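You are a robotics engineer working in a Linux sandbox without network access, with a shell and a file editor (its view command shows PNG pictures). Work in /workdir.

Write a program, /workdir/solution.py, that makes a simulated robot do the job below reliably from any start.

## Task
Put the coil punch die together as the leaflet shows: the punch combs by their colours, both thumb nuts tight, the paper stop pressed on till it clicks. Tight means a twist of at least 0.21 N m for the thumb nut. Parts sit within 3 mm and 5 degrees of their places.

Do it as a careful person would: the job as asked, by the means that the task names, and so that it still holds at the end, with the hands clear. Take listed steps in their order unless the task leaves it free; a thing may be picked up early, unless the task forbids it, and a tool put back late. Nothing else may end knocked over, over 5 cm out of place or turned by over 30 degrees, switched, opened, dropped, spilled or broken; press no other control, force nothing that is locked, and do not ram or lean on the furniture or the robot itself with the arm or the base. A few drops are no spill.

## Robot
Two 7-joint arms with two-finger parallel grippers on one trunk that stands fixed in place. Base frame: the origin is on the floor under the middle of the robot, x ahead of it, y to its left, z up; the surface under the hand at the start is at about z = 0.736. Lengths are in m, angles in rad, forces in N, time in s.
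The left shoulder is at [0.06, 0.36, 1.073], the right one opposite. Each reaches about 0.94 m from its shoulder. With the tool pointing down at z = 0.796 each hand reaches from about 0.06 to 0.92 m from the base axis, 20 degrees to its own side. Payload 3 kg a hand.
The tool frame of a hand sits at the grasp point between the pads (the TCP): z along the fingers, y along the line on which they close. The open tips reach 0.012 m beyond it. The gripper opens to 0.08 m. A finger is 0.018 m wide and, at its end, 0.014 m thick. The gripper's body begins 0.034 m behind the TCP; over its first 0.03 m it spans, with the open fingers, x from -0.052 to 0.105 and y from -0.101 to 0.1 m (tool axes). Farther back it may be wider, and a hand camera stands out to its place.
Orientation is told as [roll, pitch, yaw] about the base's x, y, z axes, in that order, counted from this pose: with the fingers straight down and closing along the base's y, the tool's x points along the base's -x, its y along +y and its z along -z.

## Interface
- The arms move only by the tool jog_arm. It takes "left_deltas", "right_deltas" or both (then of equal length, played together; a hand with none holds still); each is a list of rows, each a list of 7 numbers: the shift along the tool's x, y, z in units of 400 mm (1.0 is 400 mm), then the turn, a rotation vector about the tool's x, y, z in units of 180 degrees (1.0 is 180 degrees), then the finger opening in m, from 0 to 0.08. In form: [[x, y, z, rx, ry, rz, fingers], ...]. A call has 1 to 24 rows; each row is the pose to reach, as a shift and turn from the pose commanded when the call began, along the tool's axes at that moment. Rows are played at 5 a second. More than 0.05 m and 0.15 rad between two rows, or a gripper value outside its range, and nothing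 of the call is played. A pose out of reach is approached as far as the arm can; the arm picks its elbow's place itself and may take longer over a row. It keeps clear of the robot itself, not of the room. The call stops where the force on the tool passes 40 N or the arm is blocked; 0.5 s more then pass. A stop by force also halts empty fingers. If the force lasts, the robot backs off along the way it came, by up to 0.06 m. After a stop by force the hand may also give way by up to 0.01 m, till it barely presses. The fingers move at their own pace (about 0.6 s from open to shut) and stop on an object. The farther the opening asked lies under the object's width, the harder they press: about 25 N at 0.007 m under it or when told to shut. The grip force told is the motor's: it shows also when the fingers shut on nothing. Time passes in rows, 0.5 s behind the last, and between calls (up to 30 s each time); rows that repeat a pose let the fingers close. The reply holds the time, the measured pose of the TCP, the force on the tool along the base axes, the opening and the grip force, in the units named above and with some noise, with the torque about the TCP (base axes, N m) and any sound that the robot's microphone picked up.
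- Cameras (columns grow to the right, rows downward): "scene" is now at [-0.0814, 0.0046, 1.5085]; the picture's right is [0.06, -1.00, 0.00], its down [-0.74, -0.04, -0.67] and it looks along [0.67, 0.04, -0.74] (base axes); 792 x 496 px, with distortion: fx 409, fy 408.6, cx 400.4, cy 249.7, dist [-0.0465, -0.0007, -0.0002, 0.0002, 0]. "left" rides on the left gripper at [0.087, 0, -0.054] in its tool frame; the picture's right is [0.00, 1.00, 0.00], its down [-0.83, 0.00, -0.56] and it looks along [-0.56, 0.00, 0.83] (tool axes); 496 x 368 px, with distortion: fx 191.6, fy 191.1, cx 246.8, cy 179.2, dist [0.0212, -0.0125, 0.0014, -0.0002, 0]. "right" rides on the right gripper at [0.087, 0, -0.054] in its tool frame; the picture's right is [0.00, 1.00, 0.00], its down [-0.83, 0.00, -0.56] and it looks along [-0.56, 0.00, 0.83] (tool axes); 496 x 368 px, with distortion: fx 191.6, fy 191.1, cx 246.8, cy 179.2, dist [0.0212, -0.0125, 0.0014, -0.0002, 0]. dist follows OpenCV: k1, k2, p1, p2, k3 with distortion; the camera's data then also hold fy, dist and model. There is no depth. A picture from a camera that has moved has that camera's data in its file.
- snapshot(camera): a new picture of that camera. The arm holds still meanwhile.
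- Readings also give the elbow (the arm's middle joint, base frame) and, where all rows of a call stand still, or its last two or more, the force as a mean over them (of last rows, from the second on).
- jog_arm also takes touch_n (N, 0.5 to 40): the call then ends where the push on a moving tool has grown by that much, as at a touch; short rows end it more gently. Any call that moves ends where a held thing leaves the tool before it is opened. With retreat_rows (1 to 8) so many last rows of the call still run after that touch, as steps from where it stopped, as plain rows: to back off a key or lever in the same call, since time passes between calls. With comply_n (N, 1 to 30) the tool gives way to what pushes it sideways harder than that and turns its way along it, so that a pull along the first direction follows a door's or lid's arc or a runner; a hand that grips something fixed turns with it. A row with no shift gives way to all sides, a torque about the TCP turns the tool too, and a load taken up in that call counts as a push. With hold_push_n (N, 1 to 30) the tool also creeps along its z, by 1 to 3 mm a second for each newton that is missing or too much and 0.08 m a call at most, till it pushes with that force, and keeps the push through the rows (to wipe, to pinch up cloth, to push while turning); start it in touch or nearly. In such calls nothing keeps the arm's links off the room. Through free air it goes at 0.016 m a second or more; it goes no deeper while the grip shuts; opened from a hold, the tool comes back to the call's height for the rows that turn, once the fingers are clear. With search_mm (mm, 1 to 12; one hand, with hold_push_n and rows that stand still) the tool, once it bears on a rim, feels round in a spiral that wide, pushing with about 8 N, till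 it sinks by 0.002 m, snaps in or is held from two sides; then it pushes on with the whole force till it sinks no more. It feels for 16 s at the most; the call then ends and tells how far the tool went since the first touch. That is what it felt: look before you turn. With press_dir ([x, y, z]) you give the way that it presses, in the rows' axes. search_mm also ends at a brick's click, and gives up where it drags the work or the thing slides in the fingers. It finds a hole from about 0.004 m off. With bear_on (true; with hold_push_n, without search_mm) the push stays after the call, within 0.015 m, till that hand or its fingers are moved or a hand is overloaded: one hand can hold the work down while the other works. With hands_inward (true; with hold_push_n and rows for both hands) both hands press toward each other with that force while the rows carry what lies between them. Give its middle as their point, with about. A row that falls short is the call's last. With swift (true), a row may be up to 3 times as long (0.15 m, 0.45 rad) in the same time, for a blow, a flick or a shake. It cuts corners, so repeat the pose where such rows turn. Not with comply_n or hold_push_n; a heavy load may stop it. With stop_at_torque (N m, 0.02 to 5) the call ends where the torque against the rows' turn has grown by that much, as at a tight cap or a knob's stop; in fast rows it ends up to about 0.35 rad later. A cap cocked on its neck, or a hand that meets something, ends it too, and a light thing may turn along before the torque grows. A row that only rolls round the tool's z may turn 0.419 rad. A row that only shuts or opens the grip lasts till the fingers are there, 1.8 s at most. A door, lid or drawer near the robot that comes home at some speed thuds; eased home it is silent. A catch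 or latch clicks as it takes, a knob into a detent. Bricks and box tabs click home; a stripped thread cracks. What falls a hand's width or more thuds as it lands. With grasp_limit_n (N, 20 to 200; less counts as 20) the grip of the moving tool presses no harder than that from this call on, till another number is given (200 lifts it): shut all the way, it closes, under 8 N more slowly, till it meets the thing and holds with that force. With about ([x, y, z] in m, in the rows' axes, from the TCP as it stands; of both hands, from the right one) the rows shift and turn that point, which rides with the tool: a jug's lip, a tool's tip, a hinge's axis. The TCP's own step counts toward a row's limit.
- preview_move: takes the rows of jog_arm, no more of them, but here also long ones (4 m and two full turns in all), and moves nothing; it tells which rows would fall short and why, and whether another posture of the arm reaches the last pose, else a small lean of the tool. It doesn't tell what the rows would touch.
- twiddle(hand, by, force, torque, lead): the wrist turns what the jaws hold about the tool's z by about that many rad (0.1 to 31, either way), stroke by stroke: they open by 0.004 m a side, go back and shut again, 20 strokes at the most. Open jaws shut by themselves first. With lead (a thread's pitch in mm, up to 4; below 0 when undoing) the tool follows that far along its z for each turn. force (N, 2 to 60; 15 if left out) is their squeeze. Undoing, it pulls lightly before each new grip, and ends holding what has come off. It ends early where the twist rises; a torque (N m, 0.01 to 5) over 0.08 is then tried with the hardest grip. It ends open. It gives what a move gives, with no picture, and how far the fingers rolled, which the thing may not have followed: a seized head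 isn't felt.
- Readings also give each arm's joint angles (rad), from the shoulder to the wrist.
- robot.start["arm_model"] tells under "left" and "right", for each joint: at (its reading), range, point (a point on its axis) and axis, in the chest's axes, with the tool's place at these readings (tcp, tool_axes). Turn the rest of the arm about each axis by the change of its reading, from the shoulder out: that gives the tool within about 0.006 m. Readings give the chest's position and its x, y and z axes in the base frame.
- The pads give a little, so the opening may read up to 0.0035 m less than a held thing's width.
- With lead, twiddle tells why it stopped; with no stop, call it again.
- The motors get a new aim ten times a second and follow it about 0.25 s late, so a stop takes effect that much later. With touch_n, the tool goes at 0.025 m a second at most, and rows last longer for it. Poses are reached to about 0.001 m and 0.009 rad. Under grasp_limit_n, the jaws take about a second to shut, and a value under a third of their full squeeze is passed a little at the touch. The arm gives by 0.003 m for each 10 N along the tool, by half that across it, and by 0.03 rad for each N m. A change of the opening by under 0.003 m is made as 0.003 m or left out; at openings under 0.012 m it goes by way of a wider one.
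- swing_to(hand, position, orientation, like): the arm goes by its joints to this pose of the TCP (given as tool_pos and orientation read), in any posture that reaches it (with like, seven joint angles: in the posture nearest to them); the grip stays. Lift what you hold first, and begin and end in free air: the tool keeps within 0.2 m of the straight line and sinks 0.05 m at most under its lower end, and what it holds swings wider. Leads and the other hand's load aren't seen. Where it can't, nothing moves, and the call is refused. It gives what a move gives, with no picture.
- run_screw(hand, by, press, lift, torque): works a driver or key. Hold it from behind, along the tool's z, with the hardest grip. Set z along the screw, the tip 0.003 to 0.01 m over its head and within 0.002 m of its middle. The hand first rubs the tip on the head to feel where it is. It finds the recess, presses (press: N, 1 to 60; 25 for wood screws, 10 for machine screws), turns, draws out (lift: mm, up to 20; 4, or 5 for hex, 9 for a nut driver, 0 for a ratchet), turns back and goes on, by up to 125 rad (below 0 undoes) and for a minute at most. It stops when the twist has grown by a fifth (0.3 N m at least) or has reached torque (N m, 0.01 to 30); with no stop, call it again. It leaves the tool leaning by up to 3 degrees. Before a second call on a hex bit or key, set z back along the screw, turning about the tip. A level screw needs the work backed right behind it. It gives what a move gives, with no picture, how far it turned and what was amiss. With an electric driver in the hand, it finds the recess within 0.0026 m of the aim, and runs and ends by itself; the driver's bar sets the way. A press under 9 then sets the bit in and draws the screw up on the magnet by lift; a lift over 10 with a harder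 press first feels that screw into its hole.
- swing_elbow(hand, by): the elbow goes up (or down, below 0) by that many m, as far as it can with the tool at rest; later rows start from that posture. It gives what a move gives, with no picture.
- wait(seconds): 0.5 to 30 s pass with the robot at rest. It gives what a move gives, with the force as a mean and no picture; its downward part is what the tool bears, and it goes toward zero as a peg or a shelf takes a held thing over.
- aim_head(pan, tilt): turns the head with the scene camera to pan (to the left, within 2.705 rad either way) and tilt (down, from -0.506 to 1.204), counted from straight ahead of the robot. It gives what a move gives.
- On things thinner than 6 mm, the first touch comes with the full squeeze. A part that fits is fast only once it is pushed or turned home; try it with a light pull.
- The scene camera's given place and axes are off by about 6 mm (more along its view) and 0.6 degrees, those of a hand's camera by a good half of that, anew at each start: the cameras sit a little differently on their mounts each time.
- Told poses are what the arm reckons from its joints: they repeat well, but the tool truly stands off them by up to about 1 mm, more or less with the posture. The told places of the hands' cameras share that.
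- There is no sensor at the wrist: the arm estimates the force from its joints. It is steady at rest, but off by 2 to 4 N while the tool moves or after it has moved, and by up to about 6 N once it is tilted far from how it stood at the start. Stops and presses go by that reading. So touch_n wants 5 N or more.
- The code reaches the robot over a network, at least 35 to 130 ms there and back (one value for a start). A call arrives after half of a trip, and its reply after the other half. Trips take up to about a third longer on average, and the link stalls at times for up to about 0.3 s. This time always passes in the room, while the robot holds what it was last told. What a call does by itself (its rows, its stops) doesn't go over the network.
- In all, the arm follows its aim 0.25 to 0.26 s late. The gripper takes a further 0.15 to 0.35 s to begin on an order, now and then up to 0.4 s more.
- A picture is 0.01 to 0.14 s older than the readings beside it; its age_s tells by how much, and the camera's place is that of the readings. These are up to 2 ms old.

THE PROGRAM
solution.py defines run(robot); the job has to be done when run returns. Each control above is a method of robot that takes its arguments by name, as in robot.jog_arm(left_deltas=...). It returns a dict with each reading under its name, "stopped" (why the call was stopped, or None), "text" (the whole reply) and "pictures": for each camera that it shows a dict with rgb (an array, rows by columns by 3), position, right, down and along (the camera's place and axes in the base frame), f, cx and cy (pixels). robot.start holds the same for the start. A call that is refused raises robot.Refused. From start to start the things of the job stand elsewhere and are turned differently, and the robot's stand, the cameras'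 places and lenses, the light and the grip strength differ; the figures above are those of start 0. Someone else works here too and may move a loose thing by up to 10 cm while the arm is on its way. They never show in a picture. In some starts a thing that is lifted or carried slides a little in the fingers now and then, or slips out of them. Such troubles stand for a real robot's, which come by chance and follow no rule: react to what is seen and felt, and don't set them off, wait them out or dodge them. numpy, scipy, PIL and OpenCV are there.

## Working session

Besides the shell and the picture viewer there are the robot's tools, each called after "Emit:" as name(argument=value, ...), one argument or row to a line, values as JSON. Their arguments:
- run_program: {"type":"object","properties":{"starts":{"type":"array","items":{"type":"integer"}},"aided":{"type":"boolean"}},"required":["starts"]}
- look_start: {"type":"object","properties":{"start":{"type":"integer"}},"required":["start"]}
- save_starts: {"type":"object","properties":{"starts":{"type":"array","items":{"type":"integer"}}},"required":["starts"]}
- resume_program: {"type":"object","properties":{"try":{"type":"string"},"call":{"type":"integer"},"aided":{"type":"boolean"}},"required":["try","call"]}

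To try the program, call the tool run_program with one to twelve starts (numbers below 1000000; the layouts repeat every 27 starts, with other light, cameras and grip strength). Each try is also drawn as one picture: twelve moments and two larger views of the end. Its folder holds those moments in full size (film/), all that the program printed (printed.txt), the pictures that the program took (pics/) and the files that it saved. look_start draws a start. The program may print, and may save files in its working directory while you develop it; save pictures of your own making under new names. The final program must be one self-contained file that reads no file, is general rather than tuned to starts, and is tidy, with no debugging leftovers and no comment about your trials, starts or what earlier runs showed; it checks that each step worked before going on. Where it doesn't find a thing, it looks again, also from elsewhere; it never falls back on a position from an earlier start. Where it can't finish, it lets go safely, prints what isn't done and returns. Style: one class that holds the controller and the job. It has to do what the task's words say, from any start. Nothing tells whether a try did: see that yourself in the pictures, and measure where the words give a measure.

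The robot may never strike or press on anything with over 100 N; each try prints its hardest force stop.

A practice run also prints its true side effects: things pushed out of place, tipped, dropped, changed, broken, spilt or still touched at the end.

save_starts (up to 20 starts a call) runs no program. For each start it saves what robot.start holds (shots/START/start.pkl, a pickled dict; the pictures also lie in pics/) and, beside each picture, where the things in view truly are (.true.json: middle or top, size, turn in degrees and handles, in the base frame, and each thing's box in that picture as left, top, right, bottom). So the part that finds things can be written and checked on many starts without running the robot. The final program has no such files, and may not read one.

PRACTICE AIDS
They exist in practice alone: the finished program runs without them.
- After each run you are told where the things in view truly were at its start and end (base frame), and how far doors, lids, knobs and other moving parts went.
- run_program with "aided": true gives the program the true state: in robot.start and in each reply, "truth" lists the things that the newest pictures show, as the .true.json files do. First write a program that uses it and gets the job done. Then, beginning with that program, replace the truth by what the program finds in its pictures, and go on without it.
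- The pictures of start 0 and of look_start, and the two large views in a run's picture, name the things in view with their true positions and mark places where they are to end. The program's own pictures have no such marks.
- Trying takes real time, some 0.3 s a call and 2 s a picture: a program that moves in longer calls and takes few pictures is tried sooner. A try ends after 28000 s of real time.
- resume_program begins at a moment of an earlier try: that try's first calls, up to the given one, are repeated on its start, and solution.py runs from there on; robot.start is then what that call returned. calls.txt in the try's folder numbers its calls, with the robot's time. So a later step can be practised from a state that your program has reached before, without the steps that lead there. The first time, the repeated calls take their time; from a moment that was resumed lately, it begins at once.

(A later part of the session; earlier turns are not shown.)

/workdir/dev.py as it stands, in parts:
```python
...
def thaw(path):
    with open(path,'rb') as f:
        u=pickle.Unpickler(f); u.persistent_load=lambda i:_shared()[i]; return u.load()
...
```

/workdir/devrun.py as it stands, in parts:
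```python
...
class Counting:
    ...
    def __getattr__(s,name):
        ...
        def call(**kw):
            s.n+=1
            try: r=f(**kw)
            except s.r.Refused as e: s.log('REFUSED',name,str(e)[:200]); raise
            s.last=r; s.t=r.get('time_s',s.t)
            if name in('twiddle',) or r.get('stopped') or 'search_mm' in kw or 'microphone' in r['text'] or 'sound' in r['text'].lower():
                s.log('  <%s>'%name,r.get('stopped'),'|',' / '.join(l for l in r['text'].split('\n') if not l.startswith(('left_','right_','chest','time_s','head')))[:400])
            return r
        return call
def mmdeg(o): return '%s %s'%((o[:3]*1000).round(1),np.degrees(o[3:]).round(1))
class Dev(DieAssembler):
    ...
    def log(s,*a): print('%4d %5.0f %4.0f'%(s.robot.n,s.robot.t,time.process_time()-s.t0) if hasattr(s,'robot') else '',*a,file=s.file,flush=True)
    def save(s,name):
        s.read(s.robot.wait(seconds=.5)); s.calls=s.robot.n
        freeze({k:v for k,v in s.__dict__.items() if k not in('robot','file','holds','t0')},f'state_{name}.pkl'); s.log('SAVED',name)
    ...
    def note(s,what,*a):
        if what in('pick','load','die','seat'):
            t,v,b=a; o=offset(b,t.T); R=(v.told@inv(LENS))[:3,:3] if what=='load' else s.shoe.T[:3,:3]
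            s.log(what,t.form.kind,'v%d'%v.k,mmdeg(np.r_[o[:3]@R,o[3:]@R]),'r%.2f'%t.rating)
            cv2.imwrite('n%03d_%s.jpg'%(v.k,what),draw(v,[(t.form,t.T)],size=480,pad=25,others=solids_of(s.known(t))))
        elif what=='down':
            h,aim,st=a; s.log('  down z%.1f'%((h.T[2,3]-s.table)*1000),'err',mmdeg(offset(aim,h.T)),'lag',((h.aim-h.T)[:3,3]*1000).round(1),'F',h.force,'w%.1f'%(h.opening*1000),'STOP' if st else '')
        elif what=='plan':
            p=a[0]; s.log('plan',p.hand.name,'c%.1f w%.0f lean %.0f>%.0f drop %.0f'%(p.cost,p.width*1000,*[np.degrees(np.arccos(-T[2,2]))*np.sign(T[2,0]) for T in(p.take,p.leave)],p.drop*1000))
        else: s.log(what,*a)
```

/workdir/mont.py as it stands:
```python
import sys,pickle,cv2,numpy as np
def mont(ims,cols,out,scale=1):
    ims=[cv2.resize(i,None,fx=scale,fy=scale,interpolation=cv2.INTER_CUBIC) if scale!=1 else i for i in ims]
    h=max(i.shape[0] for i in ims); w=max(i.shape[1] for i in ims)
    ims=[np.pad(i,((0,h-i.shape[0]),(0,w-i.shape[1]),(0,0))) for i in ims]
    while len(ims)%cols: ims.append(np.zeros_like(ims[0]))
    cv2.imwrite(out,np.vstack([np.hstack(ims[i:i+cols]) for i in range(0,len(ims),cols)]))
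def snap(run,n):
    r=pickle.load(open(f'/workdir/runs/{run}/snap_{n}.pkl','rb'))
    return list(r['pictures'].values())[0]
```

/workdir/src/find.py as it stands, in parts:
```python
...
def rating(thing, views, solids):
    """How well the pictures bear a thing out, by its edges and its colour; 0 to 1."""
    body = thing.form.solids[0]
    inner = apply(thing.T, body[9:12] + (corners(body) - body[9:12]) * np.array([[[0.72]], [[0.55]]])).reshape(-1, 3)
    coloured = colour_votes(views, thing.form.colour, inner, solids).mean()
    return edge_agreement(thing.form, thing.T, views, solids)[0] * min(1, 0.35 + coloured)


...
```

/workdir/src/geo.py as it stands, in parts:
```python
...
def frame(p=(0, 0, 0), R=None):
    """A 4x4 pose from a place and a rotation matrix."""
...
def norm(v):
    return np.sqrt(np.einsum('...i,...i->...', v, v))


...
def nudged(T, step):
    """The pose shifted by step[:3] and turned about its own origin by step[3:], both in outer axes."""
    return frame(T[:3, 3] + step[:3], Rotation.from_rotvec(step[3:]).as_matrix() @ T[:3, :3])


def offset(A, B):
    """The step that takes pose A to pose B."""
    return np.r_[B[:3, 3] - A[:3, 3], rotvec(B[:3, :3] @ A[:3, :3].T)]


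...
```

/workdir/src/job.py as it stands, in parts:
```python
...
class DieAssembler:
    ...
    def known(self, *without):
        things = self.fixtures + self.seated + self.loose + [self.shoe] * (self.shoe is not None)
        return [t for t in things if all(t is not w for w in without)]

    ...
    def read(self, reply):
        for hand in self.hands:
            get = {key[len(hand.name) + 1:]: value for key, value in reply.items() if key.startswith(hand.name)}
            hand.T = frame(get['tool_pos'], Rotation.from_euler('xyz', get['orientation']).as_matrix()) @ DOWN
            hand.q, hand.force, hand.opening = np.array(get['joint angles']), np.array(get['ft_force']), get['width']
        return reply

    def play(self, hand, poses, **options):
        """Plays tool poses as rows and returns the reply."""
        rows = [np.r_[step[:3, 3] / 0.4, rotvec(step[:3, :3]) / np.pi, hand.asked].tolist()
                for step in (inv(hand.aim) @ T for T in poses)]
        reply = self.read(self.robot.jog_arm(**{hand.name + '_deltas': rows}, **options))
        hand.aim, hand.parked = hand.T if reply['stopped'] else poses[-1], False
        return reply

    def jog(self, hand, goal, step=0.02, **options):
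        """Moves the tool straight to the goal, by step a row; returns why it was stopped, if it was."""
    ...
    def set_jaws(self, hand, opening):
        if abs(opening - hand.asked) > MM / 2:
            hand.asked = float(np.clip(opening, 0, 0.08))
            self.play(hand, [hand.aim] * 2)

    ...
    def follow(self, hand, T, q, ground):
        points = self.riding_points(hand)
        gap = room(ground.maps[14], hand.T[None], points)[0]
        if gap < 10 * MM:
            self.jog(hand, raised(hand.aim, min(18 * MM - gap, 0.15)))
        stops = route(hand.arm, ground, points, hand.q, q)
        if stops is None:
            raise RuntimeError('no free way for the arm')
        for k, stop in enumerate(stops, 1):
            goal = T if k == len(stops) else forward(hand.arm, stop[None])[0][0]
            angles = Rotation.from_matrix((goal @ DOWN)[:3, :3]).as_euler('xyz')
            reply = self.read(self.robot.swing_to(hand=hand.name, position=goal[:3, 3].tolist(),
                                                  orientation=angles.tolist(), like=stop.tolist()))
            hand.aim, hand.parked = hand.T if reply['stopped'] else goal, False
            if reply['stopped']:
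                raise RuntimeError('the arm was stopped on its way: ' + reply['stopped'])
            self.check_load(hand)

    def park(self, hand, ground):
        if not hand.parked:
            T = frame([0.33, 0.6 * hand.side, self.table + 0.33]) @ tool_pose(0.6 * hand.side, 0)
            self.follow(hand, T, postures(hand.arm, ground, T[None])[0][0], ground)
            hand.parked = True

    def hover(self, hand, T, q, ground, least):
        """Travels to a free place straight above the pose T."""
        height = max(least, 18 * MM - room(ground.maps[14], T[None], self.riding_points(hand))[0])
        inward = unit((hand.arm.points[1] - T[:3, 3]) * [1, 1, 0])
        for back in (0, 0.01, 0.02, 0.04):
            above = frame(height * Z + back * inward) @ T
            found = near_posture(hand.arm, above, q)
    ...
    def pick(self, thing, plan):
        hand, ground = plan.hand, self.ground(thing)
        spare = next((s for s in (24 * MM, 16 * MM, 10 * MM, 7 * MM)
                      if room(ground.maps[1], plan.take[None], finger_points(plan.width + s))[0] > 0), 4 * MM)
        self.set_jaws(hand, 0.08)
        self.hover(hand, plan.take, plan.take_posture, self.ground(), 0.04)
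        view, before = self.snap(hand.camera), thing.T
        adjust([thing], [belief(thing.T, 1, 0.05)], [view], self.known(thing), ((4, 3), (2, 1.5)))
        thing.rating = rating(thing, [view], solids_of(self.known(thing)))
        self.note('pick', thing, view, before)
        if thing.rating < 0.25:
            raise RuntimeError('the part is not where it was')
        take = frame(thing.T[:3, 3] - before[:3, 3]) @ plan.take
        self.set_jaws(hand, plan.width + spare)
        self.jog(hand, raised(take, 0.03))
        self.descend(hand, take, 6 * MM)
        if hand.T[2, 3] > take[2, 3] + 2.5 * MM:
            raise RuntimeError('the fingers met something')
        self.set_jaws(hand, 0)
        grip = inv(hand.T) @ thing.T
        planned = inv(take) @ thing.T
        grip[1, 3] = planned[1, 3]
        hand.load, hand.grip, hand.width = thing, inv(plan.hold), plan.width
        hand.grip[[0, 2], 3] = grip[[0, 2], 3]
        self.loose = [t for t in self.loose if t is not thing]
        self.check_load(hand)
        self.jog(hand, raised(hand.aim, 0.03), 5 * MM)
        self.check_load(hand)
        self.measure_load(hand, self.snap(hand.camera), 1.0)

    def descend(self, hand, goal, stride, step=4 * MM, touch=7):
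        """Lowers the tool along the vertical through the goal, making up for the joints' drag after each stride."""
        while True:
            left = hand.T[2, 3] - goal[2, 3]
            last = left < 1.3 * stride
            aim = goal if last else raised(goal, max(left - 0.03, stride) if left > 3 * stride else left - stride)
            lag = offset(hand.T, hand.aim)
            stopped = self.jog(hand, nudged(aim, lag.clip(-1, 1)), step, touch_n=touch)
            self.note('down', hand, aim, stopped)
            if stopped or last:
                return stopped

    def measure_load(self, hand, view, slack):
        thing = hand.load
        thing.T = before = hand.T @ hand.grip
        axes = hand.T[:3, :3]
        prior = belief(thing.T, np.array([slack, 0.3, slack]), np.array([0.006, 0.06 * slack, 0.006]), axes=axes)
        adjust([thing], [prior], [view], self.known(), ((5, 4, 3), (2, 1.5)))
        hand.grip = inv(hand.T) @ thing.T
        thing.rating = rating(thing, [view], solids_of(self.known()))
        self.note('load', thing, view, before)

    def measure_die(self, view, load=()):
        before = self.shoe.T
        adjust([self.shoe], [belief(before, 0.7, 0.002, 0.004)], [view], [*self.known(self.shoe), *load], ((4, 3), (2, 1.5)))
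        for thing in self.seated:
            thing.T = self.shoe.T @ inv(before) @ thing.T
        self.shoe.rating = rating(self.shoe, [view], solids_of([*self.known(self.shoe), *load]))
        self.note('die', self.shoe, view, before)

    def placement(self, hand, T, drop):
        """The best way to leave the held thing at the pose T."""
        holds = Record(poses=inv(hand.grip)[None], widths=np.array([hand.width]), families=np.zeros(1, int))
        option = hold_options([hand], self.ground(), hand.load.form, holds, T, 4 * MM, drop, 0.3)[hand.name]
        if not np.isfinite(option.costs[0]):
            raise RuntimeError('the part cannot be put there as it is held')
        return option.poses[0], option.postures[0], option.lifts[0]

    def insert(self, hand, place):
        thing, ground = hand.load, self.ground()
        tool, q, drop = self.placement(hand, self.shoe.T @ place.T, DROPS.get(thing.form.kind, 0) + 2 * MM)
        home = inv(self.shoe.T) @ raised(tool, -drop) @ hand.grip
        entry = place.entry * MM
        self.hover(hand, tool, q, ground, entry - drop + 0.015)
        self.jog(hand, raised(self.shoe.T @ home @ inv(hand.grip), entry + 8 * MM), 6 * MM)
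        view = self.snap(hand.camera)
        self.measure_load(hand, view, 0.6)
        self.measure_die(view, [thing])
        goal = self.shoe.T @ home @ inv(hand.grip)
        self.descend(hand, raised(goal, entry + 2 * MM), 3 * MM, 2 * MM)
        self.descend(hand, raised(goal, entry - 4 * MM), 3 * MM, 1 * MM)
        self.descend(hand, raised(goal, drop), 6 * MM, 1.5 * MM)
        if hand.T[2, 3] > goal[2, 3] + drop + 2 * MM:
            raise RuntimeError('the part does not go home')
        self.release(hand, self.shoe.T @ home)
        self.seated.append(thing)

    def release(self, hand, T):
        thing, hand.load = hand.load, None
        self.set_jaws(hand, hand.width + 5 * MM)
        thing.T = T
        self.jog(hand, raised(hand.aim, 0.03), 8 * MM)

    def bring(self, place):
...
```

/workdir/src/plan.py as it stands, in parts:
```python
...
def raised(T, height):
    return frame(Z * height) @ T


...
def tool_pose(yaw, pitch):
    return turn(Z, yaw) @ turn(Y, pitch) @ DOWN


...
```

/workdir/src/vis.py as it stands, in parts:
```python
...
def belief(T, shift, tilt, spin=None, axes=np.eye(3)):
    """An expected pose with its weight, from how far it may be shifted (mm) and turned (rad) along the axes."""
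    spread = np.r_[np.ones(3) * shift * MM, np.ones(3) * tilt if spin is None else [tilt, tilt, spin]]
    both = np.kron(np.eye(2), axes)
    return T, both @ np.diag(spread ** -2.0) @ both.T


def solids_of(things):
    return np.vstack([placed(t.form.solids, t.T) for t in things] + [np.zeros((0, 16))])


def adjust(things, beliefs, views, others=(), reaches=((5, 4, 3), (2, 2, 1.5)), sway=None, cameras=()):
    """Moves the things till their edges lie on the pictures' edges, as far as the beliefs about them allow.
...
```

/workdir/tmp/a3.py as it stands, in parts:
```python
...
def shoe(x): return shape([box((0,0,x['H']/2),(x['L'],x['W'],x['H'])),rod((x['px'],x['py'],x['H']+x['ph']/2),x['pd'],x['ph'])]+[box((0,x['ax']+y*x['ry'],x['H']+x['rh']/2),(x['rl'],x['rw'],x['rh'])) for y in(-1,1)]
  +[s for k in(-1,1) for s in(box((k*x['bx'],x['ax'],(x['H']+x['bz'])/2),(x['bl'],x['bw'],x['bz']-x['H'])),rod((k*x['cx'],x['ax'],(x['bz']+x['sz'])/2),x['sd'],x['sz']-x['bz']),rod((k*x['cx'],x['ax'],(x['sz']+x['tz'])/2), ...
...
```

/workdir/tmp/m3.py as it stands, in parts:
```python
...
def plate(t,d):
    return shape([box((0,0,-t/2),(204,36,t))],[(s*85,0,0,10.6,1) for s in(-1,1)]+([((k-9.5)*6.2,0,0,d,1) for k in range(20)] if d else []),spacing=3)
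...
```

View /workdir/runs/014_start7/film.png

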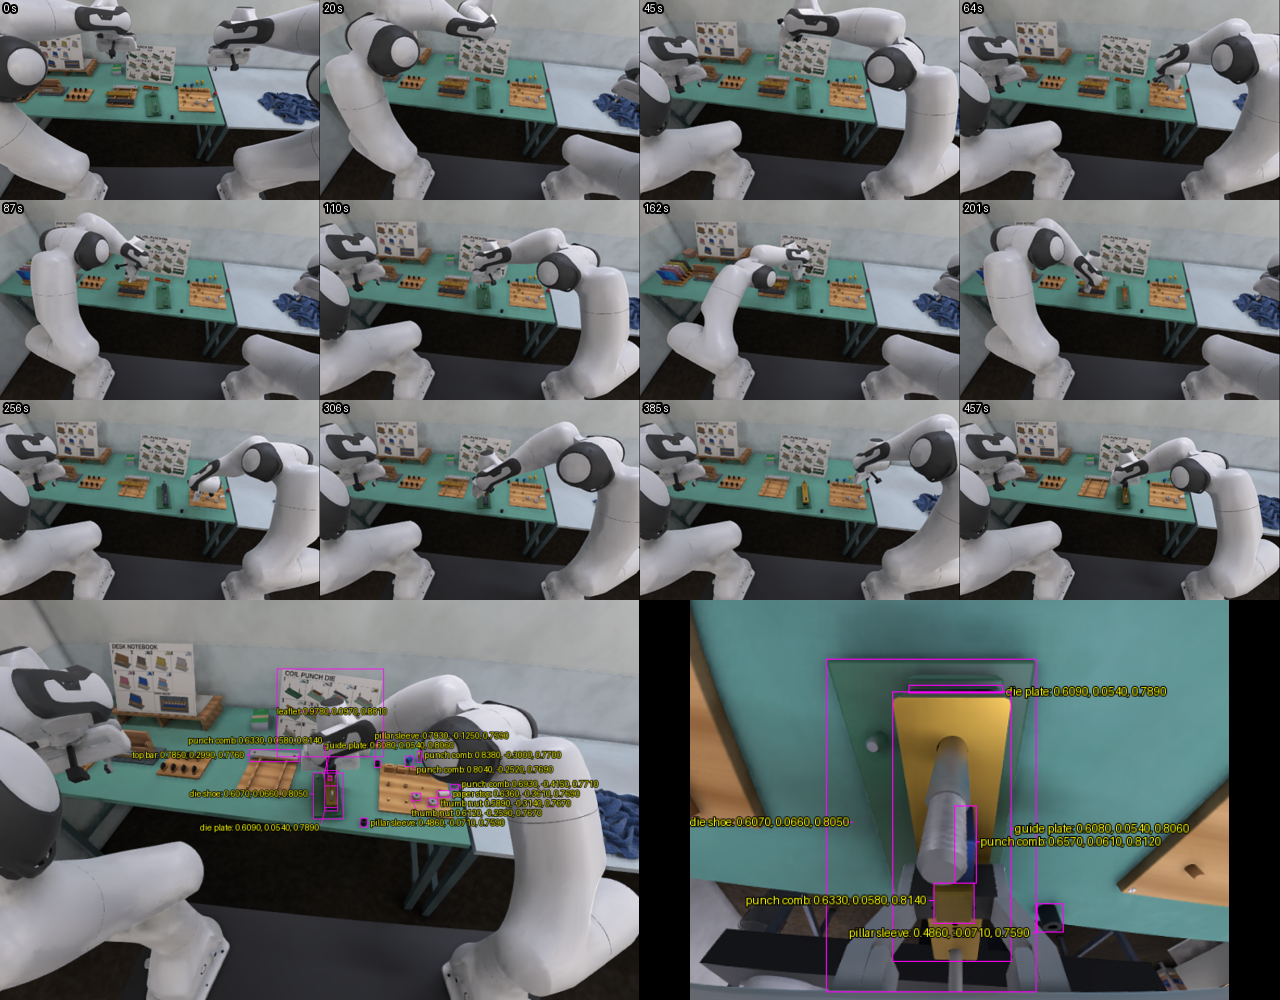

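```bash
cd /workdir; sed 's/  */ /g' runs/014_start7/log.txt | grep 'down' | awk '($1>140&&$1<150)||($1>170&&$1<180)||($1>229&&$1<240)||($1>260&&$1<271)||$1>292' | cut -c1-150; python - <<'E'
import cv2,sys
from mont import mont
r='/workdir/runs/014_start7/'
mont([cv2.resize(cv2.imread(r+n+'.jpg'),(340,340)) for n in ('n025_load','n025_die','n028_die','n034_die','n037_load','n037_die','n040_load','n040_die')],4,'tmp/a.png')
E
```

```text
 141 218 32 down z131.2 err [0.5 0.3 0.1] [ 0.3 0.1 -0.3] lag [-0.4 -0.1 0.3] F [-0.2 0. -5. ] w35.9 
 142 219 32 down z128.6 err [-0.2 -0.1 0.2] [-0.3 0. 0.3] lag [-0.2 -0. 0.1] F [-0.1 -0.2 -5.7] w35.9 
 143 220 32 down z125.7 err [ 0.7 -0.4 0.1] [ 0.2 -0.1 -0.1] lag [-0.8 0.3 0. ] F [-0.4 -0.2 -4.8] w35.9 
 144 222 32 down z121.8 err [-0.1 -0.2 -0.6] [ 0.2 0.1 -0.2] lag [-0.7 0.5 0.6] F [-0.5 -0.4 -5.1] w35.9 
 145 227 32 down z92.1 err [0.1 0.8 0.3] [-0.3 0. 0.1] lag [-0.8 -0.4 0.3] F [-0.2 -1.6 -4.5] w35.9 
 146 231 32 down z62.0 err [-0.2 0.8 -0.1] [0.4 0.1 0.1] lag [-0.6 -1.2 0.4] F [-0.7 3.3 -3.8] w35.9 
 147 233 32 down z55.9 err [ 0.1 0.7 -0.1] [ 0. -0.4 0.1] lag [-0.7 -1.9 0.5] F [-0.5 5. -3.1] w35.9 
 148 235 32 down z51.3 err [-0. 0.8 1.9] [-0.1 0.3 0.1] lag [0. 0. 0.] F [-0.6 2.6 -4.7] w35.9 STOP
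 171 266 35 down z132.4 err [ 0.1 -0.1 -0.5] [0.2 0. 0.1] lag [-0.2 0.1 0.3] F [ 1.1 -0.3 2.1] w24.6 
 172 267 35 down z130.2 err [-0.6 -0.4 0.4] [0.2 0. 0.1] lag [ 0.4 0.4 -0.1] F [0.8 0.4 1.5] w24.6 
 173 268 35 down z127.6 err [0.1 0.8 0.4] [-0.2 -0. 0.2] lag [ 0.3 -0.4 -0.5] F [ 1.7 -0.7 1.6] w24.6 
 174 270 35 down z123.1 err [-0. -0.6 -0.7] [-0.2 -0. -0.3] lag [0.3 0.2 0.2] F [1.2 0.4 1.5] w24.6 
 175 274 35 down z93.4 err [ 0.4 -0.1 0.3] [0.2 0. 0.2] lag [-0.1 0.3 -0.1] F [0. 0.5 1.6] w24.6 
 176 276 35 down z87.0 err [-0.4 -0.2 -0.4] [ 0.2 0. -0.3] lag [0.3 0.5 0.3] F [2.7 0.6 0.6] w24.6 
 177 277 35 down z79.6 err [ 0.4 0.3 -0.1] [-0.3 -0. 0.2] lag [-0. 0.2 0.4] F [ 0. -0.9 3.2] w24.6 
 230 356 38 down z132.7 err [ 0.1 -0.3 0.1] [ 0.2 -0.1 0.1] lag [-0.1 0.5 -0.3] F [ 0.7 -1.8 -1.6] w35.9 
 231 357 38 down z128.4 err [-0. 0.8 -0.6] [-0.3 -0.2 -0.5] lag [-0. -0.3 0.3] F [ 0.5 -1.8 -1.2] w35.9 
 232 358 38 down z125.8 err [-0.2 -0.3 0.4] [0.2 0.4 0.2] lag [ 0.2 -0. -0.1] F [ 0.8 -1.2 -0.5] w35.9 
 233 359 38 down z123.1 err [0.4 0.3 0.1] [-0.3 -0.2 0.2] lag [-0.1 -0.3 -0.2] F [ 0.2 -1.4 -0.9] w35.9 
 234 364 38 down z92.9 err [-0.1 0.1 -0.2] [ 0.2 -0.1 0.2] lag [ 0. -0.5 -0. ] F [-0.7 -1.2 -0.9] w35.9 
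 235 368 38 down z71.5 err [-0.4 -0.1 -0.5] [-0.1 0. -0. ] lag [ 0.5 -0.4 0.5] F [-0.3 0. -1.1] w35.9 
 236 369 38 down z67.4 err [ 0.7 -0.2 1.4] [-0.1 0. -0. ] lag [-0.2 -0.2 -1. ] F [-0.9 -0.4 0.5] w35.9 
 261 405 41 down z103.1 err [ 0.6 -0. 0.8] [ 0.2 0.2 -0.1] lag [-0.6 0.2 -0.5] F [0.9 0.3 0.4] w15.9 
 262 406 41 down z99.3 err [-0.6 -0.2 -0.5] [ 0.1 -0.2 -0.1] lag [ 0. 0.4 -0. ] F [ 1. -0.6 0.6] w15.9 
 263 407 41 down z99.1 err [0.3 0.2 2.8] [ 0.1 0.1 -0.1] lag [-0.3 0.3 -2.8] F [ 0.6 -1. 6.3] w15.9 
 264 408 41 down z99.1 err [0.7 0.6 3. ] [ 0.2 -0.1 -0.1] lag [-1. -0.3 -5.8] F [ 1.3 -1.5 9.6] w15.9 
 265 410 41 down z90.9 err [ 0.4 -0. -5.2] [-0.3 -0.1 0.4] lag [-1.4 -0.3 -0.6] F [3.9 2.1 1. ] w15.9 
 266 411 41 down z91.8 err [ 0.3 -0.1 -2. ] [-0.2 0. -0.2] lag [-1.7 -0.1 1.3] F [ 6.8 2.9 -1.7] w15.9 
 267 412 41 down z89.1 err [-0.1 -0. 3.3] [ 0.4 -0.4 -0.1] lag [-1.6 -0.1 -2. ] F [6.9 1.4 3. ] w15.9 
 268 414 41 down z82.5 err [ 0. -0.2 -0.6] [-0.1 0.1 0.3] lag [-1.6 0.2 -1.4] F [6.1 2.4 2.6] w15.9 
 269 416 41 down z77.9 err [-0.3 -0.3 1.1] [-0.2 0. -0.1] lag [0. 0. 0.] F [5.8 2. 0.4] w15.9 STOP
 293 450 43 down z106.0 err [ 0.5 -0.3 0.2] [ 0.2 0.1 -0.3] lag [-0.2 0.3 -0.2] F [1.7 0.7 2. ] w15.9 
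 294 451 43 down z102.2 err [-0.4 0.3 -0.4] [-0.3 0. 0.2] lag [ 0.2 -0. 0.2] F [ 0.6 -0.1 1.2] w15.9 
 295 452 43 down z99.5 err [ 0.7 -0.3 0.3] [ 0.1 0.2 -0.3] lag [-0.4 0.2 -0.1] F [0.4 0.3 0.7] w15.9 
 296 454 43 down z96.4 err [-0.3 0. -0.2] [ 0.2 -0.3 0.2] lag [-0.1 0.2 0.2] F [1.4 0.4 0.1] w15.9 
 297 456 43 down z83.4 err [-0.1 -0.1 -0.2] [ 0.2 -0. -0.1] lag [0. 0.3 0.4] F [0.7 0.9 0.4] w15.9 
 298 457 43 down z82.0 err [-0. -0.5 4.4] [ 0. -0. -0.1] lag [0. 0. 0.] F [0.4 0.3 1.6] w15.9 STOP
```

View /workdir/tmp/a.png

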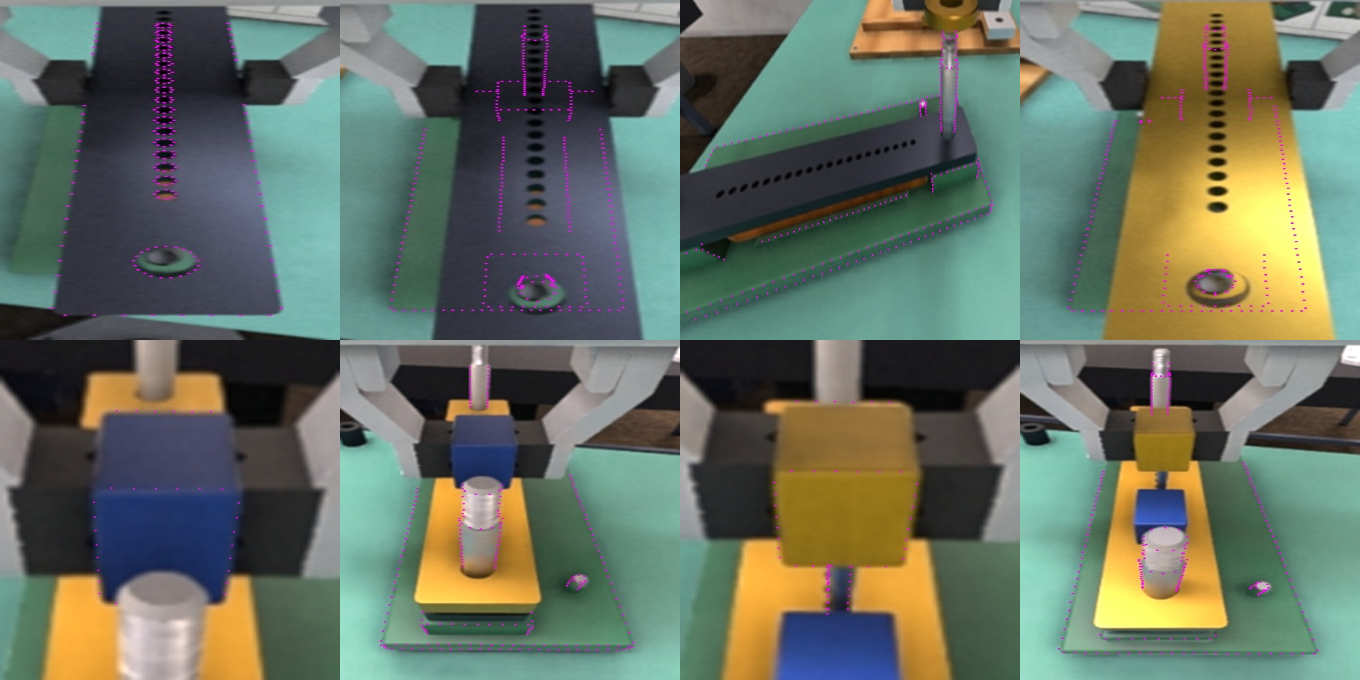

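```bash
cd /workdir; cat > solution.py <<'E'
exec(open('/workdir/devrun.py').read())
def run(robot):
    d=Dev(robot,'/workdir/runs/014_start7/state_41.pkl')
    try:
        d.read(robot.start); h=d.hands[1]; h.aim=h.T; h.asked=0; h.parked=False; T0=h.T
        def show(n): d.log(n,mmdeg(offset(T0,h.T)),h.force,'w%.1f'%(h.opening*1000))
        d.play(h,[h.aim]*3,hold_push_n=8,search_mm=2,press_dir=(h.aim[:3,:3].T@-Z).tolist()); show('search'); d.log(d.robot.last['text'][:600])
        h.aim=h.T
        d.set_jaws(h,.021); show('open')
        d.jog(h,raised(h.aim,.06),.01); T1=h.aim
        for name,step,opt in (('touch1',MM,dict(touch_n=7)),('plain1',MM,{}),):
            out=[]
            for k in range(6):
                d.jog(h,raised(h.aim,-.003),step,**opt); o=offset(h.aim,h.T); out.append(mmdeg(o))
            d.log(name,' | '.join(out))
        out=[]
        for k in range(4):
            d.read(d.robot.wait(seconds=.5)); out.append(mmdeg(offset(h.aim,h.T)))
        d.log('wait',' | '.join(out)); out=[]
        for k in range(4):
            d.play(h,[h.aim]*2); out.append(mmdeg(offset(h.aim,h.T)))
        d.log('same',' | '.join(out)); out=[]; T2=h.aim
        for k in (1,2,3,4,5,4,3,2,1,0,-1,-2):
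            d.play(h,[frame(X*k*.3*MM)@T2]); out.append(str((offset(T2,h.T)[:3]*1000).round(1)))
        d.log('x',' '.join(out))
    except Exception: d.log(traceback.format_exc()[-700:])
E
```

```text
(no output)
```

Emit:
resume_program(
  try="014_start7",
  call=298,
)

```text
start 7: the program ran to its end; ended at 512 s after 35 calls; force stops 0; side effects: none; picture: runs/015_start7/film.png
truly, at the start (base frame, m): die shoe middle [0.607, 0.066, 0.805], turned -172.0 degrees; chip pan middle [0.793, 0.091, 0.757], turned 79.0 degrees; die plate middle [0.625, 0.308, 0.775], turned -93.0 degrees; guide plate middle [0.703, 0.335, 0.776], turned -94.0 degrees; top bar middle [0.785, 0.299, 0.776], turned -93.0 degrees; punch comb middle [0.8, -0.193, 0.769], turned 76.0 degrees; punch comb middle [0.838, -0.3, 0.77], turned 163.0 degrees; punch comb middle [0.693, -0.415, 0.771], turned -124.0 degrees; punch comb middle [0.845, -0.344, 0.77], turned -170.0 degrees; punch comb middle [0.804, -0.252, 0.769], turned 129.0 degrees; spacer ring middle [0.629, -0.171, 0.761], turned -87.0 degrees; pillar sleeve middle [0.486, -0.071, 0.759], turned -42.0 degrees; spacer ring middle [0.699, -0.203, 0.761], turned -80.0 degrees; pillar sleeve middle [0.793, -0.125, 0.759], turned -113.0 degrees; thumb nut middle [0.612, -0.259, 0.767], turned -70.0 degrees; thumb nut middle [0.589, -0.314, 0.767], turned 7.0 degrees
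truly, at the end (base frame, m): die shoe middle [0.607, 0.066, 0.805], turned -172.0 degrees; chip pan middle [0.609, 0.054, 0.773], turned 8.0 degrees; die plate middle [0.608, 0.054, 0.789], turned 8.0 degrees; guide plate middle [0.608, 0.054, 0.806], turned 8.0 degrees; top bar middle [0.785, 0.299, 0.776], turned -93.0 degrees; punch comb middle [0.657, 0.061, 0.812], turned -172.0 degrees; punch comb middle [0.838, -0.3, 0.77], turned 163.0 degrees; punch comb middle [0.693, -0.415, 0.771], turned -124.0 degrees; punch comb middle [0.633, 0.058, 0.811], turned 9.0 degrees; punch comb middle [0.804, -0.252, 0.769], turned 129.0 degrees; spacer ring middle [0.693, 0.067, 0.797], turned -80.0 degrees; pillar sleeve middle [0.486, -0.071, 0.759], turned -42.0 degrees; spacer ring middle [0.525, 0.042, 0.797], turned 125.0 degrees; pillar sleeve middle [0.793, -0.125, 0.759], turned -113.0 degrees; thumb nut middle [0.612, -0.259, 0.767], turned -70.0 degrees; thumb nut middle [0.589, -0.314, 0.767], turned 7.0 degrees
```

```bash
cd /workdir; d=$(ls -d runs/* | tail -1); echo $d; sed 's/  */ /g' $d/log.txt
```

```text
runs/015_start7
 273 474 0 <jog_arm> None | right joints allow a turn about the tool's z of: [5.061, -1.396] / the right tool went since the first touch: [-0.0005, 0.0, -0.0038]
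 273 474 0 search [-0.4 0.3 -4. ] [-0.7 0.1 1.3] [4.1 0. 7.6] w15.9
 273 474 0 time_s: 474.5
left_tool_pos: [0.3304, 0.5995, 1.0775]
left_orientation: [0.002, 0.004, 0.599]
left_ft_force: [0.4, 0.8, -0.4]
left_mean force: [0.72, 0.77, -0.05]
left_torque: [0.02, -0.13, 0.07]
left_width: 0.0408
left_gripper_force: 0.1
left_joint angles: [-0.559, -0.595, -0.152, 2.618, -0.096, 1.117, -0.044]
left_elbow: [-0.0399, 0.3121, 1.38]
right_tool_pos: [0.6332, 0.058, 0.8258]
right_orientation: [0.002, -0.007, -2.976]
right_ft_force: [4.1, 0.0, 7.6]
right_mean force: [1.41, -0.67, 7.94]
right_torque: [-0.06, 0.12, 0.08]
right_width: 0.0159
right_gripper_force: 20.3
right_joint angles
 274 476 0 open [-0.4 0.3 -4.1] [-0.7 0.2 1.3] [ 0.9 -0.2 1.4] w21.1
 281 486 0 touch1 [-1.6 0.3 -3.9] [ 0. 0.6 -1. ] | [-1.7 0.2 -3.9] [ 0. 0.6 -1. ] | [-1.6 0.2 -3.9] [-0.1 0.6 -1. ] | [-1.9 0.2 -4.5] [-0.1 0.6 -1. ] | [-1.8 0.2 -3.7] [ 0. 0.6 -1. ] | [-1.9 0.4 -4.5] [ 0. 0.6 -1. ]
 287 494 0 plain1 [-1.6 0.4 -4.6] [ 0. 0.6 -1. ] | [-1.5 0.3 -3.6] [ 0. 0.6 -1. ] | [-2.3 0.4 -4.2] [ 0. 0.6 -1. ] | [-2.2 0.4 -4.7] [-0.1 0.6 -1. ] | [-2.5 0.2 -3.9] [ 0. 0.6 -1. ] | [-2.6 0.4 -4.3] [ 0. 0.6 -1. ]
 291 499 0 wait [-2.6 0.4 -4.1] [ 0. 0.6 -1. ] | [-2.6 0.4 -4.2] [ 0. 0.6 -1. ] | [-2.6 0.3 -4.2] [ 0. 0.6 -1. ] | [-2.6 0.4 -4.2] [ 0. 0.6 -1. ]
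 295 503 0 same [-2.6 0.4 -4.2] [ 0. 0.6 -1. ] | [-2.6 0.3 -4.2] [ 0. 0.6 -1. ] | [-2.6 0.4 -4.2] [ 0. 0.6 -1. ] | [-2.6 0.4 -4.2] [ 0. 0.6 -1. ]
 307 512 0 x [-2.6 0.3 -4.2] [-1.3 0.5 -4. ] [-1.3 0.6 -4. ] [-1.3 0.6 -4. ] [-0.6 0.6 -4.3] [-1.5 0.5 -3.9] [-1.5 0.4 -4. ] [-1.5 0.4 -4. ] [-1.5 0.4 -4. ] [-2.5 0.2 -4.3] [-2.5 0.1 -4.4] [-2.5 0.2 -4.4]
```

```bash
cd /workdir
python - <<'E'
p='/workdir/src/job.py'; s=open(p).read()
s=s.replace('''        hand.aim, hand.parked = hand.T if reply['stopped'] else poses[-1], False
        return reply
''','''        if reply['stopped']:
            way = offset(hand.aim, poses[-1])
            share = (hand.T - hand.aim)[:3, 3] @ way[:3] / (way[:3] @ way[:3] + 1e-9)
            poses = [nudged(hand.aim, way * np.clip(share, 0, 1))]
        hand.aim, hand.parked = poses[-1], False
        return reply

    def anchor(self, hand):
        """With the tool in free air, takes the measured pose for the commanded one if the two have parted."""
        if norm(offset(hand.aim, hand.T) * [1, 1, 1, 0.05, 0.05, 0.05]) > 1.5 * MM:
            hand.aim = hand.T

    def push(self, hand, force, rows=3, **options):
        """Presses straight down with the force."""
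        return self.play(hand, [hand.aim] * rows, hold_push_n=force, press_dir=(-hand.aim[2, :3]).tolist(), **options)
''')
a=s.index('    def descend'); b=s.index('    def measure_load')
s=s[:a]+'''    def descend(self, hand, goal, step, touch=6):
        """Lowers the tool to the goal unless it touches something; tells how far above the goal it ended."""
        stopped = self.jog(hand, goal, step, touch_n=touch)
        self.note('down', hand, goal, stopped)
        return hand.T[2, 3] - goal[2, 3]

'''+s[b:]
s=s.replace('''        self.descend(hand, take, 6 * MM)
        if hand.T[2, 3] > take[2, 3] + 2.5 * MM:''','''        if self.descend(hand, take, 3 * MM) > 2.5 * MM:''')
a=s.index('    def measure_die'); b=s.index('    def placement')
s=s[:a]+'''    def measure_die(self, view, load=()):
        seen = Record(form=SHOE, T=self.shoe.T)
        adjust([seen], [belief(seen.T, 0.2, 0.001, 0.002)], [view], [*self.known(self.shoe), *load], ((3, 2), (1.5, 1.5)))
        seen.rating = rating(seen, [view], solids_of([*self.known(self.shoe), *load]))
        self.note('die', seen, view, self.shoe.T)
        return seen.T

'''+s[b:]
a=s.index('        self.measure_die(view, [thing])'); b=s.index('    def release')
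s=s[:a]+'''        goal = self.measure_die(view, [thing]) @ home @ inv(hand.grip)
        self.jog(hand, raised(goal, entry + 3 * MM), 2 * MM)
        if thing.form is NUT:
            self.descend(hand, goal, 1 * MM)
            return
        left = self.descend(hand, raised(goal, max(entry - 4 * MM, drop)), 1 * MM) + max(entry - 4 * MM - drop, 0)
        if left < max(entry - 4 * MM - drop, 0) + 1.5 * MM:
            left = self.descend(hand, raised(goal, drop), 2 * MM)
        for _ in range(3):
            if left > 1.5 * MM:
                self.push(hand, 7, search_mm=2.5)
                left = hand.T[2, 3] - goal[2, 3] - drop
                self.note('down', hand, raised(goal, drop), 0)
        if left > 1.5 * MM:
            raise RuntimeError('the part does not go home')
        self.release(hand, self.shoe.T @ home)
        self.seated.append(thing)

'''+s[b:]
s=s.replace('''        self.jog(hand, raised(hand.aim, 0.03), 8 * MM)
''','''        self.anchor(hand)
        self.jog(hand, raised(hand.aim, 0.03), 8 * MM)
''')
open(p,'w').write(s)
p='/workdir/devrun.py'; s=open(p).read()
s=s.replace("""s.log('  <%s>'%name,r.get('stopped'),'|',' / '.join(l for l in r['text'].split('\\n') if not l.startswith(('left_','right_','chest','time_s','head')))[:400])""","""st=r.get('stopped') or ''
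                x=' / '.join(l for l in r['text'].split('\\n') if not l.startswith(('left_','right_','chest','time_s','head')) and 'joints allow' not in l and 'as much as was asked' not in l)
                if x or 'as much as was asked' not in st: s.log('  <%s>'%name,'' if 'as much as was asked' in st or st in x else st,x[:400])""")
s=s.replace("""'err',mmdeg(offset(aim,h.T)),'lag',((h.aim-h.T)[:3,3]*1000).round(1),""","""'err',((h.T-aim)[:3,3]@s.shoe.T[:3,:3]*1000).round(1),""")
open(p,'w').write(s)
E
cat > solution.py <<'E'
exec(open('/workdir/devrun.py').read())
def run(robot):
    d=Dev(robot,'/workdir/runs/014_start7/state_41.pkl')
    try:
        d.shoe.T=thaw('/workdir/runs/014_start7/state_00.pkl')['shoe'].T
        for i,step in enumerate(STEPS[:8]):
            for j,place in enumerate(step):
                if f'{i}{j}'<'41' or f'{i}{j}'>'70': continue
                d.save(f'{i}{j}'); d.log('=====',place.name); d.bring(place)
        d.save('nut')
    except Exception: d.log(traceback.format_exc()[-700:])
E
cat > lg <<'E'
#!/bin/bash
# usage: lg [run] ; prints the log compactly
d=${1:-$(ls -d /workdir/runs/* | tail -1)}; [ -d "$d" ] || d=$(ls -d /workdir/runs/$1* | head -1)
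sed 's/  */ /g; s/\[ /[/g; s/ \]/]/g' $d/log.txt
E
chmod +x lg
```

```text
(no output)
```

Emit:
resume_program(
  try="014_start7",
  call=272,
)

```text
start 7: the program ran to its end; ended at 743 s after 204 calls; force stops 0; side effects: die nut is still touched; picture: runs/016_start7/film.png
truly, at the start (base frame, m): die shoe middle [0.607, 0.066, 0.805], turned -172.0 degrees; chip pan middle [0.793, 0.091, 0.757], turned 79.0 degrees; die plate middle [0.625, 0.308, 0.775], turned -93.0 degrees; guide plate middle [0.703, 0.335, 0.776], turned -94.0 degrees; top bar middle [0.785, 0.299, 0.776], turned -93.0 degrees; punch comb middle [0.8, -0.193, 0.769], turned 76.0 degrees; punch comb middle [0.838, -0.3, 0.77], turned 163.0 degrees; punch comb middle [0.693, -0.415, 0.771], turned -124.0 degrees; punch comb middle [0.845, -0.344, 0.77], turned -170.0 degrees; punch comb middle [0.804, -0.252, 0.769], turned 129.0 degrees; spacer ring middle [0.629, -0.171, 0.761], turned -87.0 degrees; pillar sleeve middle [0.486, -0.071, 0.759], turned -42.0 degrees; spacer ring middle [0.699, -0.203, 0.761], turned -80.0 degrees; pillar sleeve middle [0.793, -0.125, 0.759], turned -113.0 degrees; thumb nut middle [0.612, -0.259, 0.767], turned -70.0 degrees; thumb nut middle [0.589, -0.314, 0.767], turned 7.0 degrees
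truly, at the end (base frame, m): die shoe middle [0.607, 0.066, 0.805], turned -172.0 degrees; chip pan middle [0.609, 0.054, 0.773], turned 8.0 degrees; die plate middle [0.609, 0.054, 0.789], turned 8.0 degrees; guide plate middle [0.609, 0.055, 0.806], turned 8.0 degrees; top bar middle [0.609, 0.054, 0.839], turned 8.0 degrees; punch comb middle [0.658, 0.061, 0.812], turned -172.0 degrees; punch comb middle [0.584, 0.051, 0.811], turned 8.0 degrees; punch comb middle [0.609, 0.054, 0.81], turned 8.0 degrees; punch comb middle [0.633, 0.058, 0.811], turned 8.0 degrees; punch comb middle [0.56, 0.047, 0.812], turned -172.0 degrees; pillar sleeve middle [0.693, 0.067, 0.823], turned 10.0 degrees; pillar sleeve middle [0.525, 0.042, 0.823], turned -32.0 degrees; thumb nut middle [0.693, 0.067, 0.861], turned -42.0 degrees; thumb nut middle [0.589, -0.314, 0.767], turned 7.0 degrees; paper stop middle [0.636, -0.361, 0.769], turned -163.0 degrees; leaflet middle [0.978, 0.097, 0.881], turned -101.0 degrees
```

```bash
cd /workdir; ./lg
```

```text
 273 421 0 SAVED 41
 273 421 0 ===== yellow comb
 273 421 2 plan right c0.9 w16 lean -10>-10 drop 0
 279 432 3 pick comb v38 [-0. -0.1 0.3] [-1.3 -2.9 -0.3] r0.70
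 282 438 3 down z45.1 err [0.3 0.3 0.1] F [0.7 0.7 1.1] w31.9 
 286 442 3 load comb v39 [0.1 0.3 -0.2] [-0.3 0.8 -0.] r0.75
 292 451 3 load comb v40 [0.2 0.2 0.3] [-0.3 -0.2 -0.] r0.59
 292 451 3 die shoe v40 [0.2 0.2 -0.1] [-0. 0. -0.1] r0.38
 294 454 3 down z104.2 err [0. 0.1 -0.1] F [1.3 0. -0.2] w15.4 
 295 457 3 down z86.3 err [-0.4 0.6 1.] F [0.9 -0.6 1.6] w15.4 STOP
 298 461 3 SAVED 42
 298 461 3 ===== red comb
 298 461 5 plan right c0.7 w16 lean -1>0 drop 0
 303 470 5 pick comb v41 [0.2 -0.2 -0.1] [-2.3 0.4 0.8] r0.68
 306 474 5 down z38.5 err [-0.4 0.3 -0.4] F [0.4 0. 2.3] w40.0 
 310 479 5 load comb v42 [0.3 0.4 0.] [-0.4 0.8 -0.1] r0.58
 315 486 5 load comb v43 [-0. 0.2 -0.3] [0. 0.4 0.] r0.43
 315 486 5 die shoe v43 [0.1 0.2 -0.] [-0. 0. -0.] r0.37
 317 489 5 down z97.7 err [-0.1 0.3 -0.1] F [0.9 -0.1 1.6] w15.9 
 318 492 5 down z78.0 err [-0.1 0.4 1.2] F [0.8 -1.1 3.4] w15.9 
 321 496 5 SAVED 43
 321 496 5 ===== yellow comb
 321 496 6 plan right c0.8 w16 lean 2>0 drop 0
 327 506 6 pick comb v44 [-0.5 -0.4 0.3] [-0.6 3.3 1.2] r0.73
 330 511 6 down z37.4 err [0.2 0.1 0.4] F [2. 0.1 2.3] w40.0 
 334 515 6 load comb v45 [0.7 0.2 0.] [-0.3 -0.9 -0.] r0.56
 340 524 7 load comb v46 [-0.1 0. -0.2] [-0.2 -0.1 -0.1] r0.72
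 340 524 7 die shoe v46 [0. 0.1 0.] [-0. 0. -0.] r0.38
 342 528 7 down z96.7 err [-0.1 -0.1 0.2] F [1.1 -0.5 1.9] w15.9 
 343 531 7 down z78.3 err [0. 0.2 0.8] F [0. 0. 1.7] w15.9 STOP
 346 535 7 SAVED 44
 346 535 7 ===== blue comb
 346 535 8 plan right c0.7 w16 lean -1>0 drop 0
 352 542 9 pick comb v47 [0.3 0.2 -0.1] [0.1 -1.3 -0.7] r0.78
 355 548 9 down z34.8 err [-0. 0.1 -0.1] F [1.1 -0.2 2.] w39.7 
 359 552 9 load comb v48 [-0.3 0.3 -0.3] [-0.1 1.3 0.1] r0.65
 365 560 9 load comb v49 [-0.1 -0.1 -0.2] [-0.2 0.2 -0.1] r0.63
 365 560 9 die shoe v49 [-0. 0. 0.] [-0. 0. -0.] r0.44
 367 564 9 down z93.6 err [0. -0.4 -0.2] F [0.7 0.2 1.] w15.9 
 368 566 9 down z77.9 err [0.1 0. 1.1] F [-0.2 0.1 4.1] w15.9 
 371 570 9 SAVED 50
 371 570 9 ===== sleeve
 371 570 12 plan left c0.7 w22 lean -19>-20 drop 0
 381 589 12 pick sleeve v50 [-0.4 0.2 -0.2] [-0.5 0. -0.1] r0.83
 384 594 12 down z16.0 err [-0.2 -0.2 -0.] F [0.2 0.5 1.4] w45.9 
 388 598 12 load sleeve v51 [0.2 0.1 -0.6] [0.1 -0.3 -0.] r0.66
 393 604 12 load sleeve v52 [0.1 -0. 0.1] [-0. 0.5 0.] r0.63
 393 604 12 die shoe v52 [0. -0.1 -0.] [0. -0. 0.] r0.27
 395 608 12 down z124.4 err [-0.1 0.2 0.1] F [-1. 1. 1.6] w21.6 
 396 610 13 down z111.2 err [-0.1 0.5 31.9] F [-0.6 1.2 0.8] w21.6 STOP
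 397 617 13 <jog_arm> the left tool went since the first touch: [-0.0009, 0.0004, 0.0] / stopped in row 3 (left hand): it sank and bears again, or is held from two sides; the commanded pose is now the measured one
 397 617 13 down z80.0 err [0.8 -0.4 0.7] F [-0.9 0.1 1.4] w21.6 
 400 621 13 SAVED 51
 400 621 13 ===== sleeve
 400 621 15 plan right c0.7 w22 lean -10>-10 drop 1
 409 638 15 pick sleeve v53 [0.1 -0.3 -0.5] [-0. 0.3 -0.3] r0.82
 412 643 15 down z17.4 err [-0.4 0.4 -0.1] F [0.7 1.1 1.6] w45.9 
 416 648 15 load sleeve v54 [0.1 -0.1 -0.8] [-0. 0.1 0.] r0.75
 420 652 15 load sleeve v55 [-0. 0.3 -0.1] [0.1 0.2 -0.] r0.56
 420 652 15 die shoe v55 [0.1 0.2 -0.1] [-0. 0. 0.] r0.32
 422 656 15 down z125.3 err [-0.2 0.2 -0.] F [1.9 0.6 0.2] w21.3 
 423 661 15 down z81.5 err [-0.2 0.2 1.2] F [1.2 0.5 1.7] w21.3 STOP
 426 665 15 SAVED 60
 426 665 15 ===== top bar
 426 665 16 plan left c0.7 w36 lean 5>5 drop 0
 435 680 16 pick plate v56 [0.1 0. 0.5] [-0.5 -0.5 -0.] r0.92
 438 685 16 down z31.5 err [-0.1 -0.2 -0.2] F [0.1 -0.3 0.6] w59.4 
 442 690 16 load plate v57 [-0.2 0.4 0.1] [0. 0.2 0.] r0.87
 448 698 17 load plate v58 [0.1 -0.2 -0.] [0. -0. -0.] r0.86
 448 698 17 die shoe v58 [0. -0.1 0.] [-0. -0. -0.] r0.18
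 450 701 17 down z117.2 err [0.3 -0.4 -0.1] F [-0.4 0.3 -0.3] w35.9 
 451 704 17 down z94.4 err [-0. -0.1 1.1] F [0.4 1.3 1.7] w35.9 
 454 708 17 SAVED 70
 454 708 17 ===== thumb nut
 454 708 19 plan right c0.7 w28 lean -11>-10 drop 0
 461 722 20 pick nut v59 [0.2 0.1 0.2] [0.2 0.3 0.] r0.73
 464 727 20 down z24.8 err [-0.3 -0.1 -0.5] F [0.3 0.6 1.4] w44.0 
 468 731 20 load nut v60 [0.6 0.1 -0.5] [0. -0.2 -0.] r0.72
 473 736 20 load nut v61 [0.1 0.1 -0.] [0.1 0.3 -0.] r0.69
 473 736 20 die shoe v61 [0.1 -0.2 0.] [0. 0. 0.1] r0.35
 475 741 20 down z119.5 err [0.5 0.5 8.9] F [1.9 1.7 2.8] w29.4 STOP
 476 742 20 SAVED nut
```

```bash
cd /workdir; tail -2 runs/016_start7/calls.txt | cut -c1-150; cat > solution.py <<'E'
exec(open('/workdir/devrun.py').read())
def run(robot):
    d=Dev(robot,'/workdir/runs/016_start7/state_nut.pkl')
    try:
        h=d.hands[1]; place=STEPS[7][0]; nut=h.load
        def tr(): 
            r=d.robot.snapshot(camera='right'); d.log([(t['centre'],t['yaw'],t['tilt']) for t in r['truth'] if t['name']=='thumb nut'])
        tr()
        d.release(h,raised(d.shoe.T@place.T,.007)); tr()
        yaw=np.arctan2(-h.T[1,0],-h.T[0,0]); T=frame((d.shoe.T@place.T)[:3,3]+Z*.012)@tool_pose(yaw,0)
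        d.set_jaws(h,.042); d.jog(h,raised(T,.03)); d.descend(h,T,2*MM)
        for k in range(4):
            r=d.read(d.robot.twiddle(hand='right',by=15,force=15,torque=.3,lead=1.25)); d.log('z%.1f'%((h.T[2,3]-d.table)*1000),mmdeg(offset(T,h.T)),h.force,h.opening,r['right_torque'],[k for k in r if not k.startswith('left')] if not k else ''); tr()
            if r['stopped']: break
        d.log(r['text'][-700:])
    except Exception: d.log(traceback.format_exc()[-700:])
E
```

```text
475 741.4 s jog_arm
476 742.5 s wait
```

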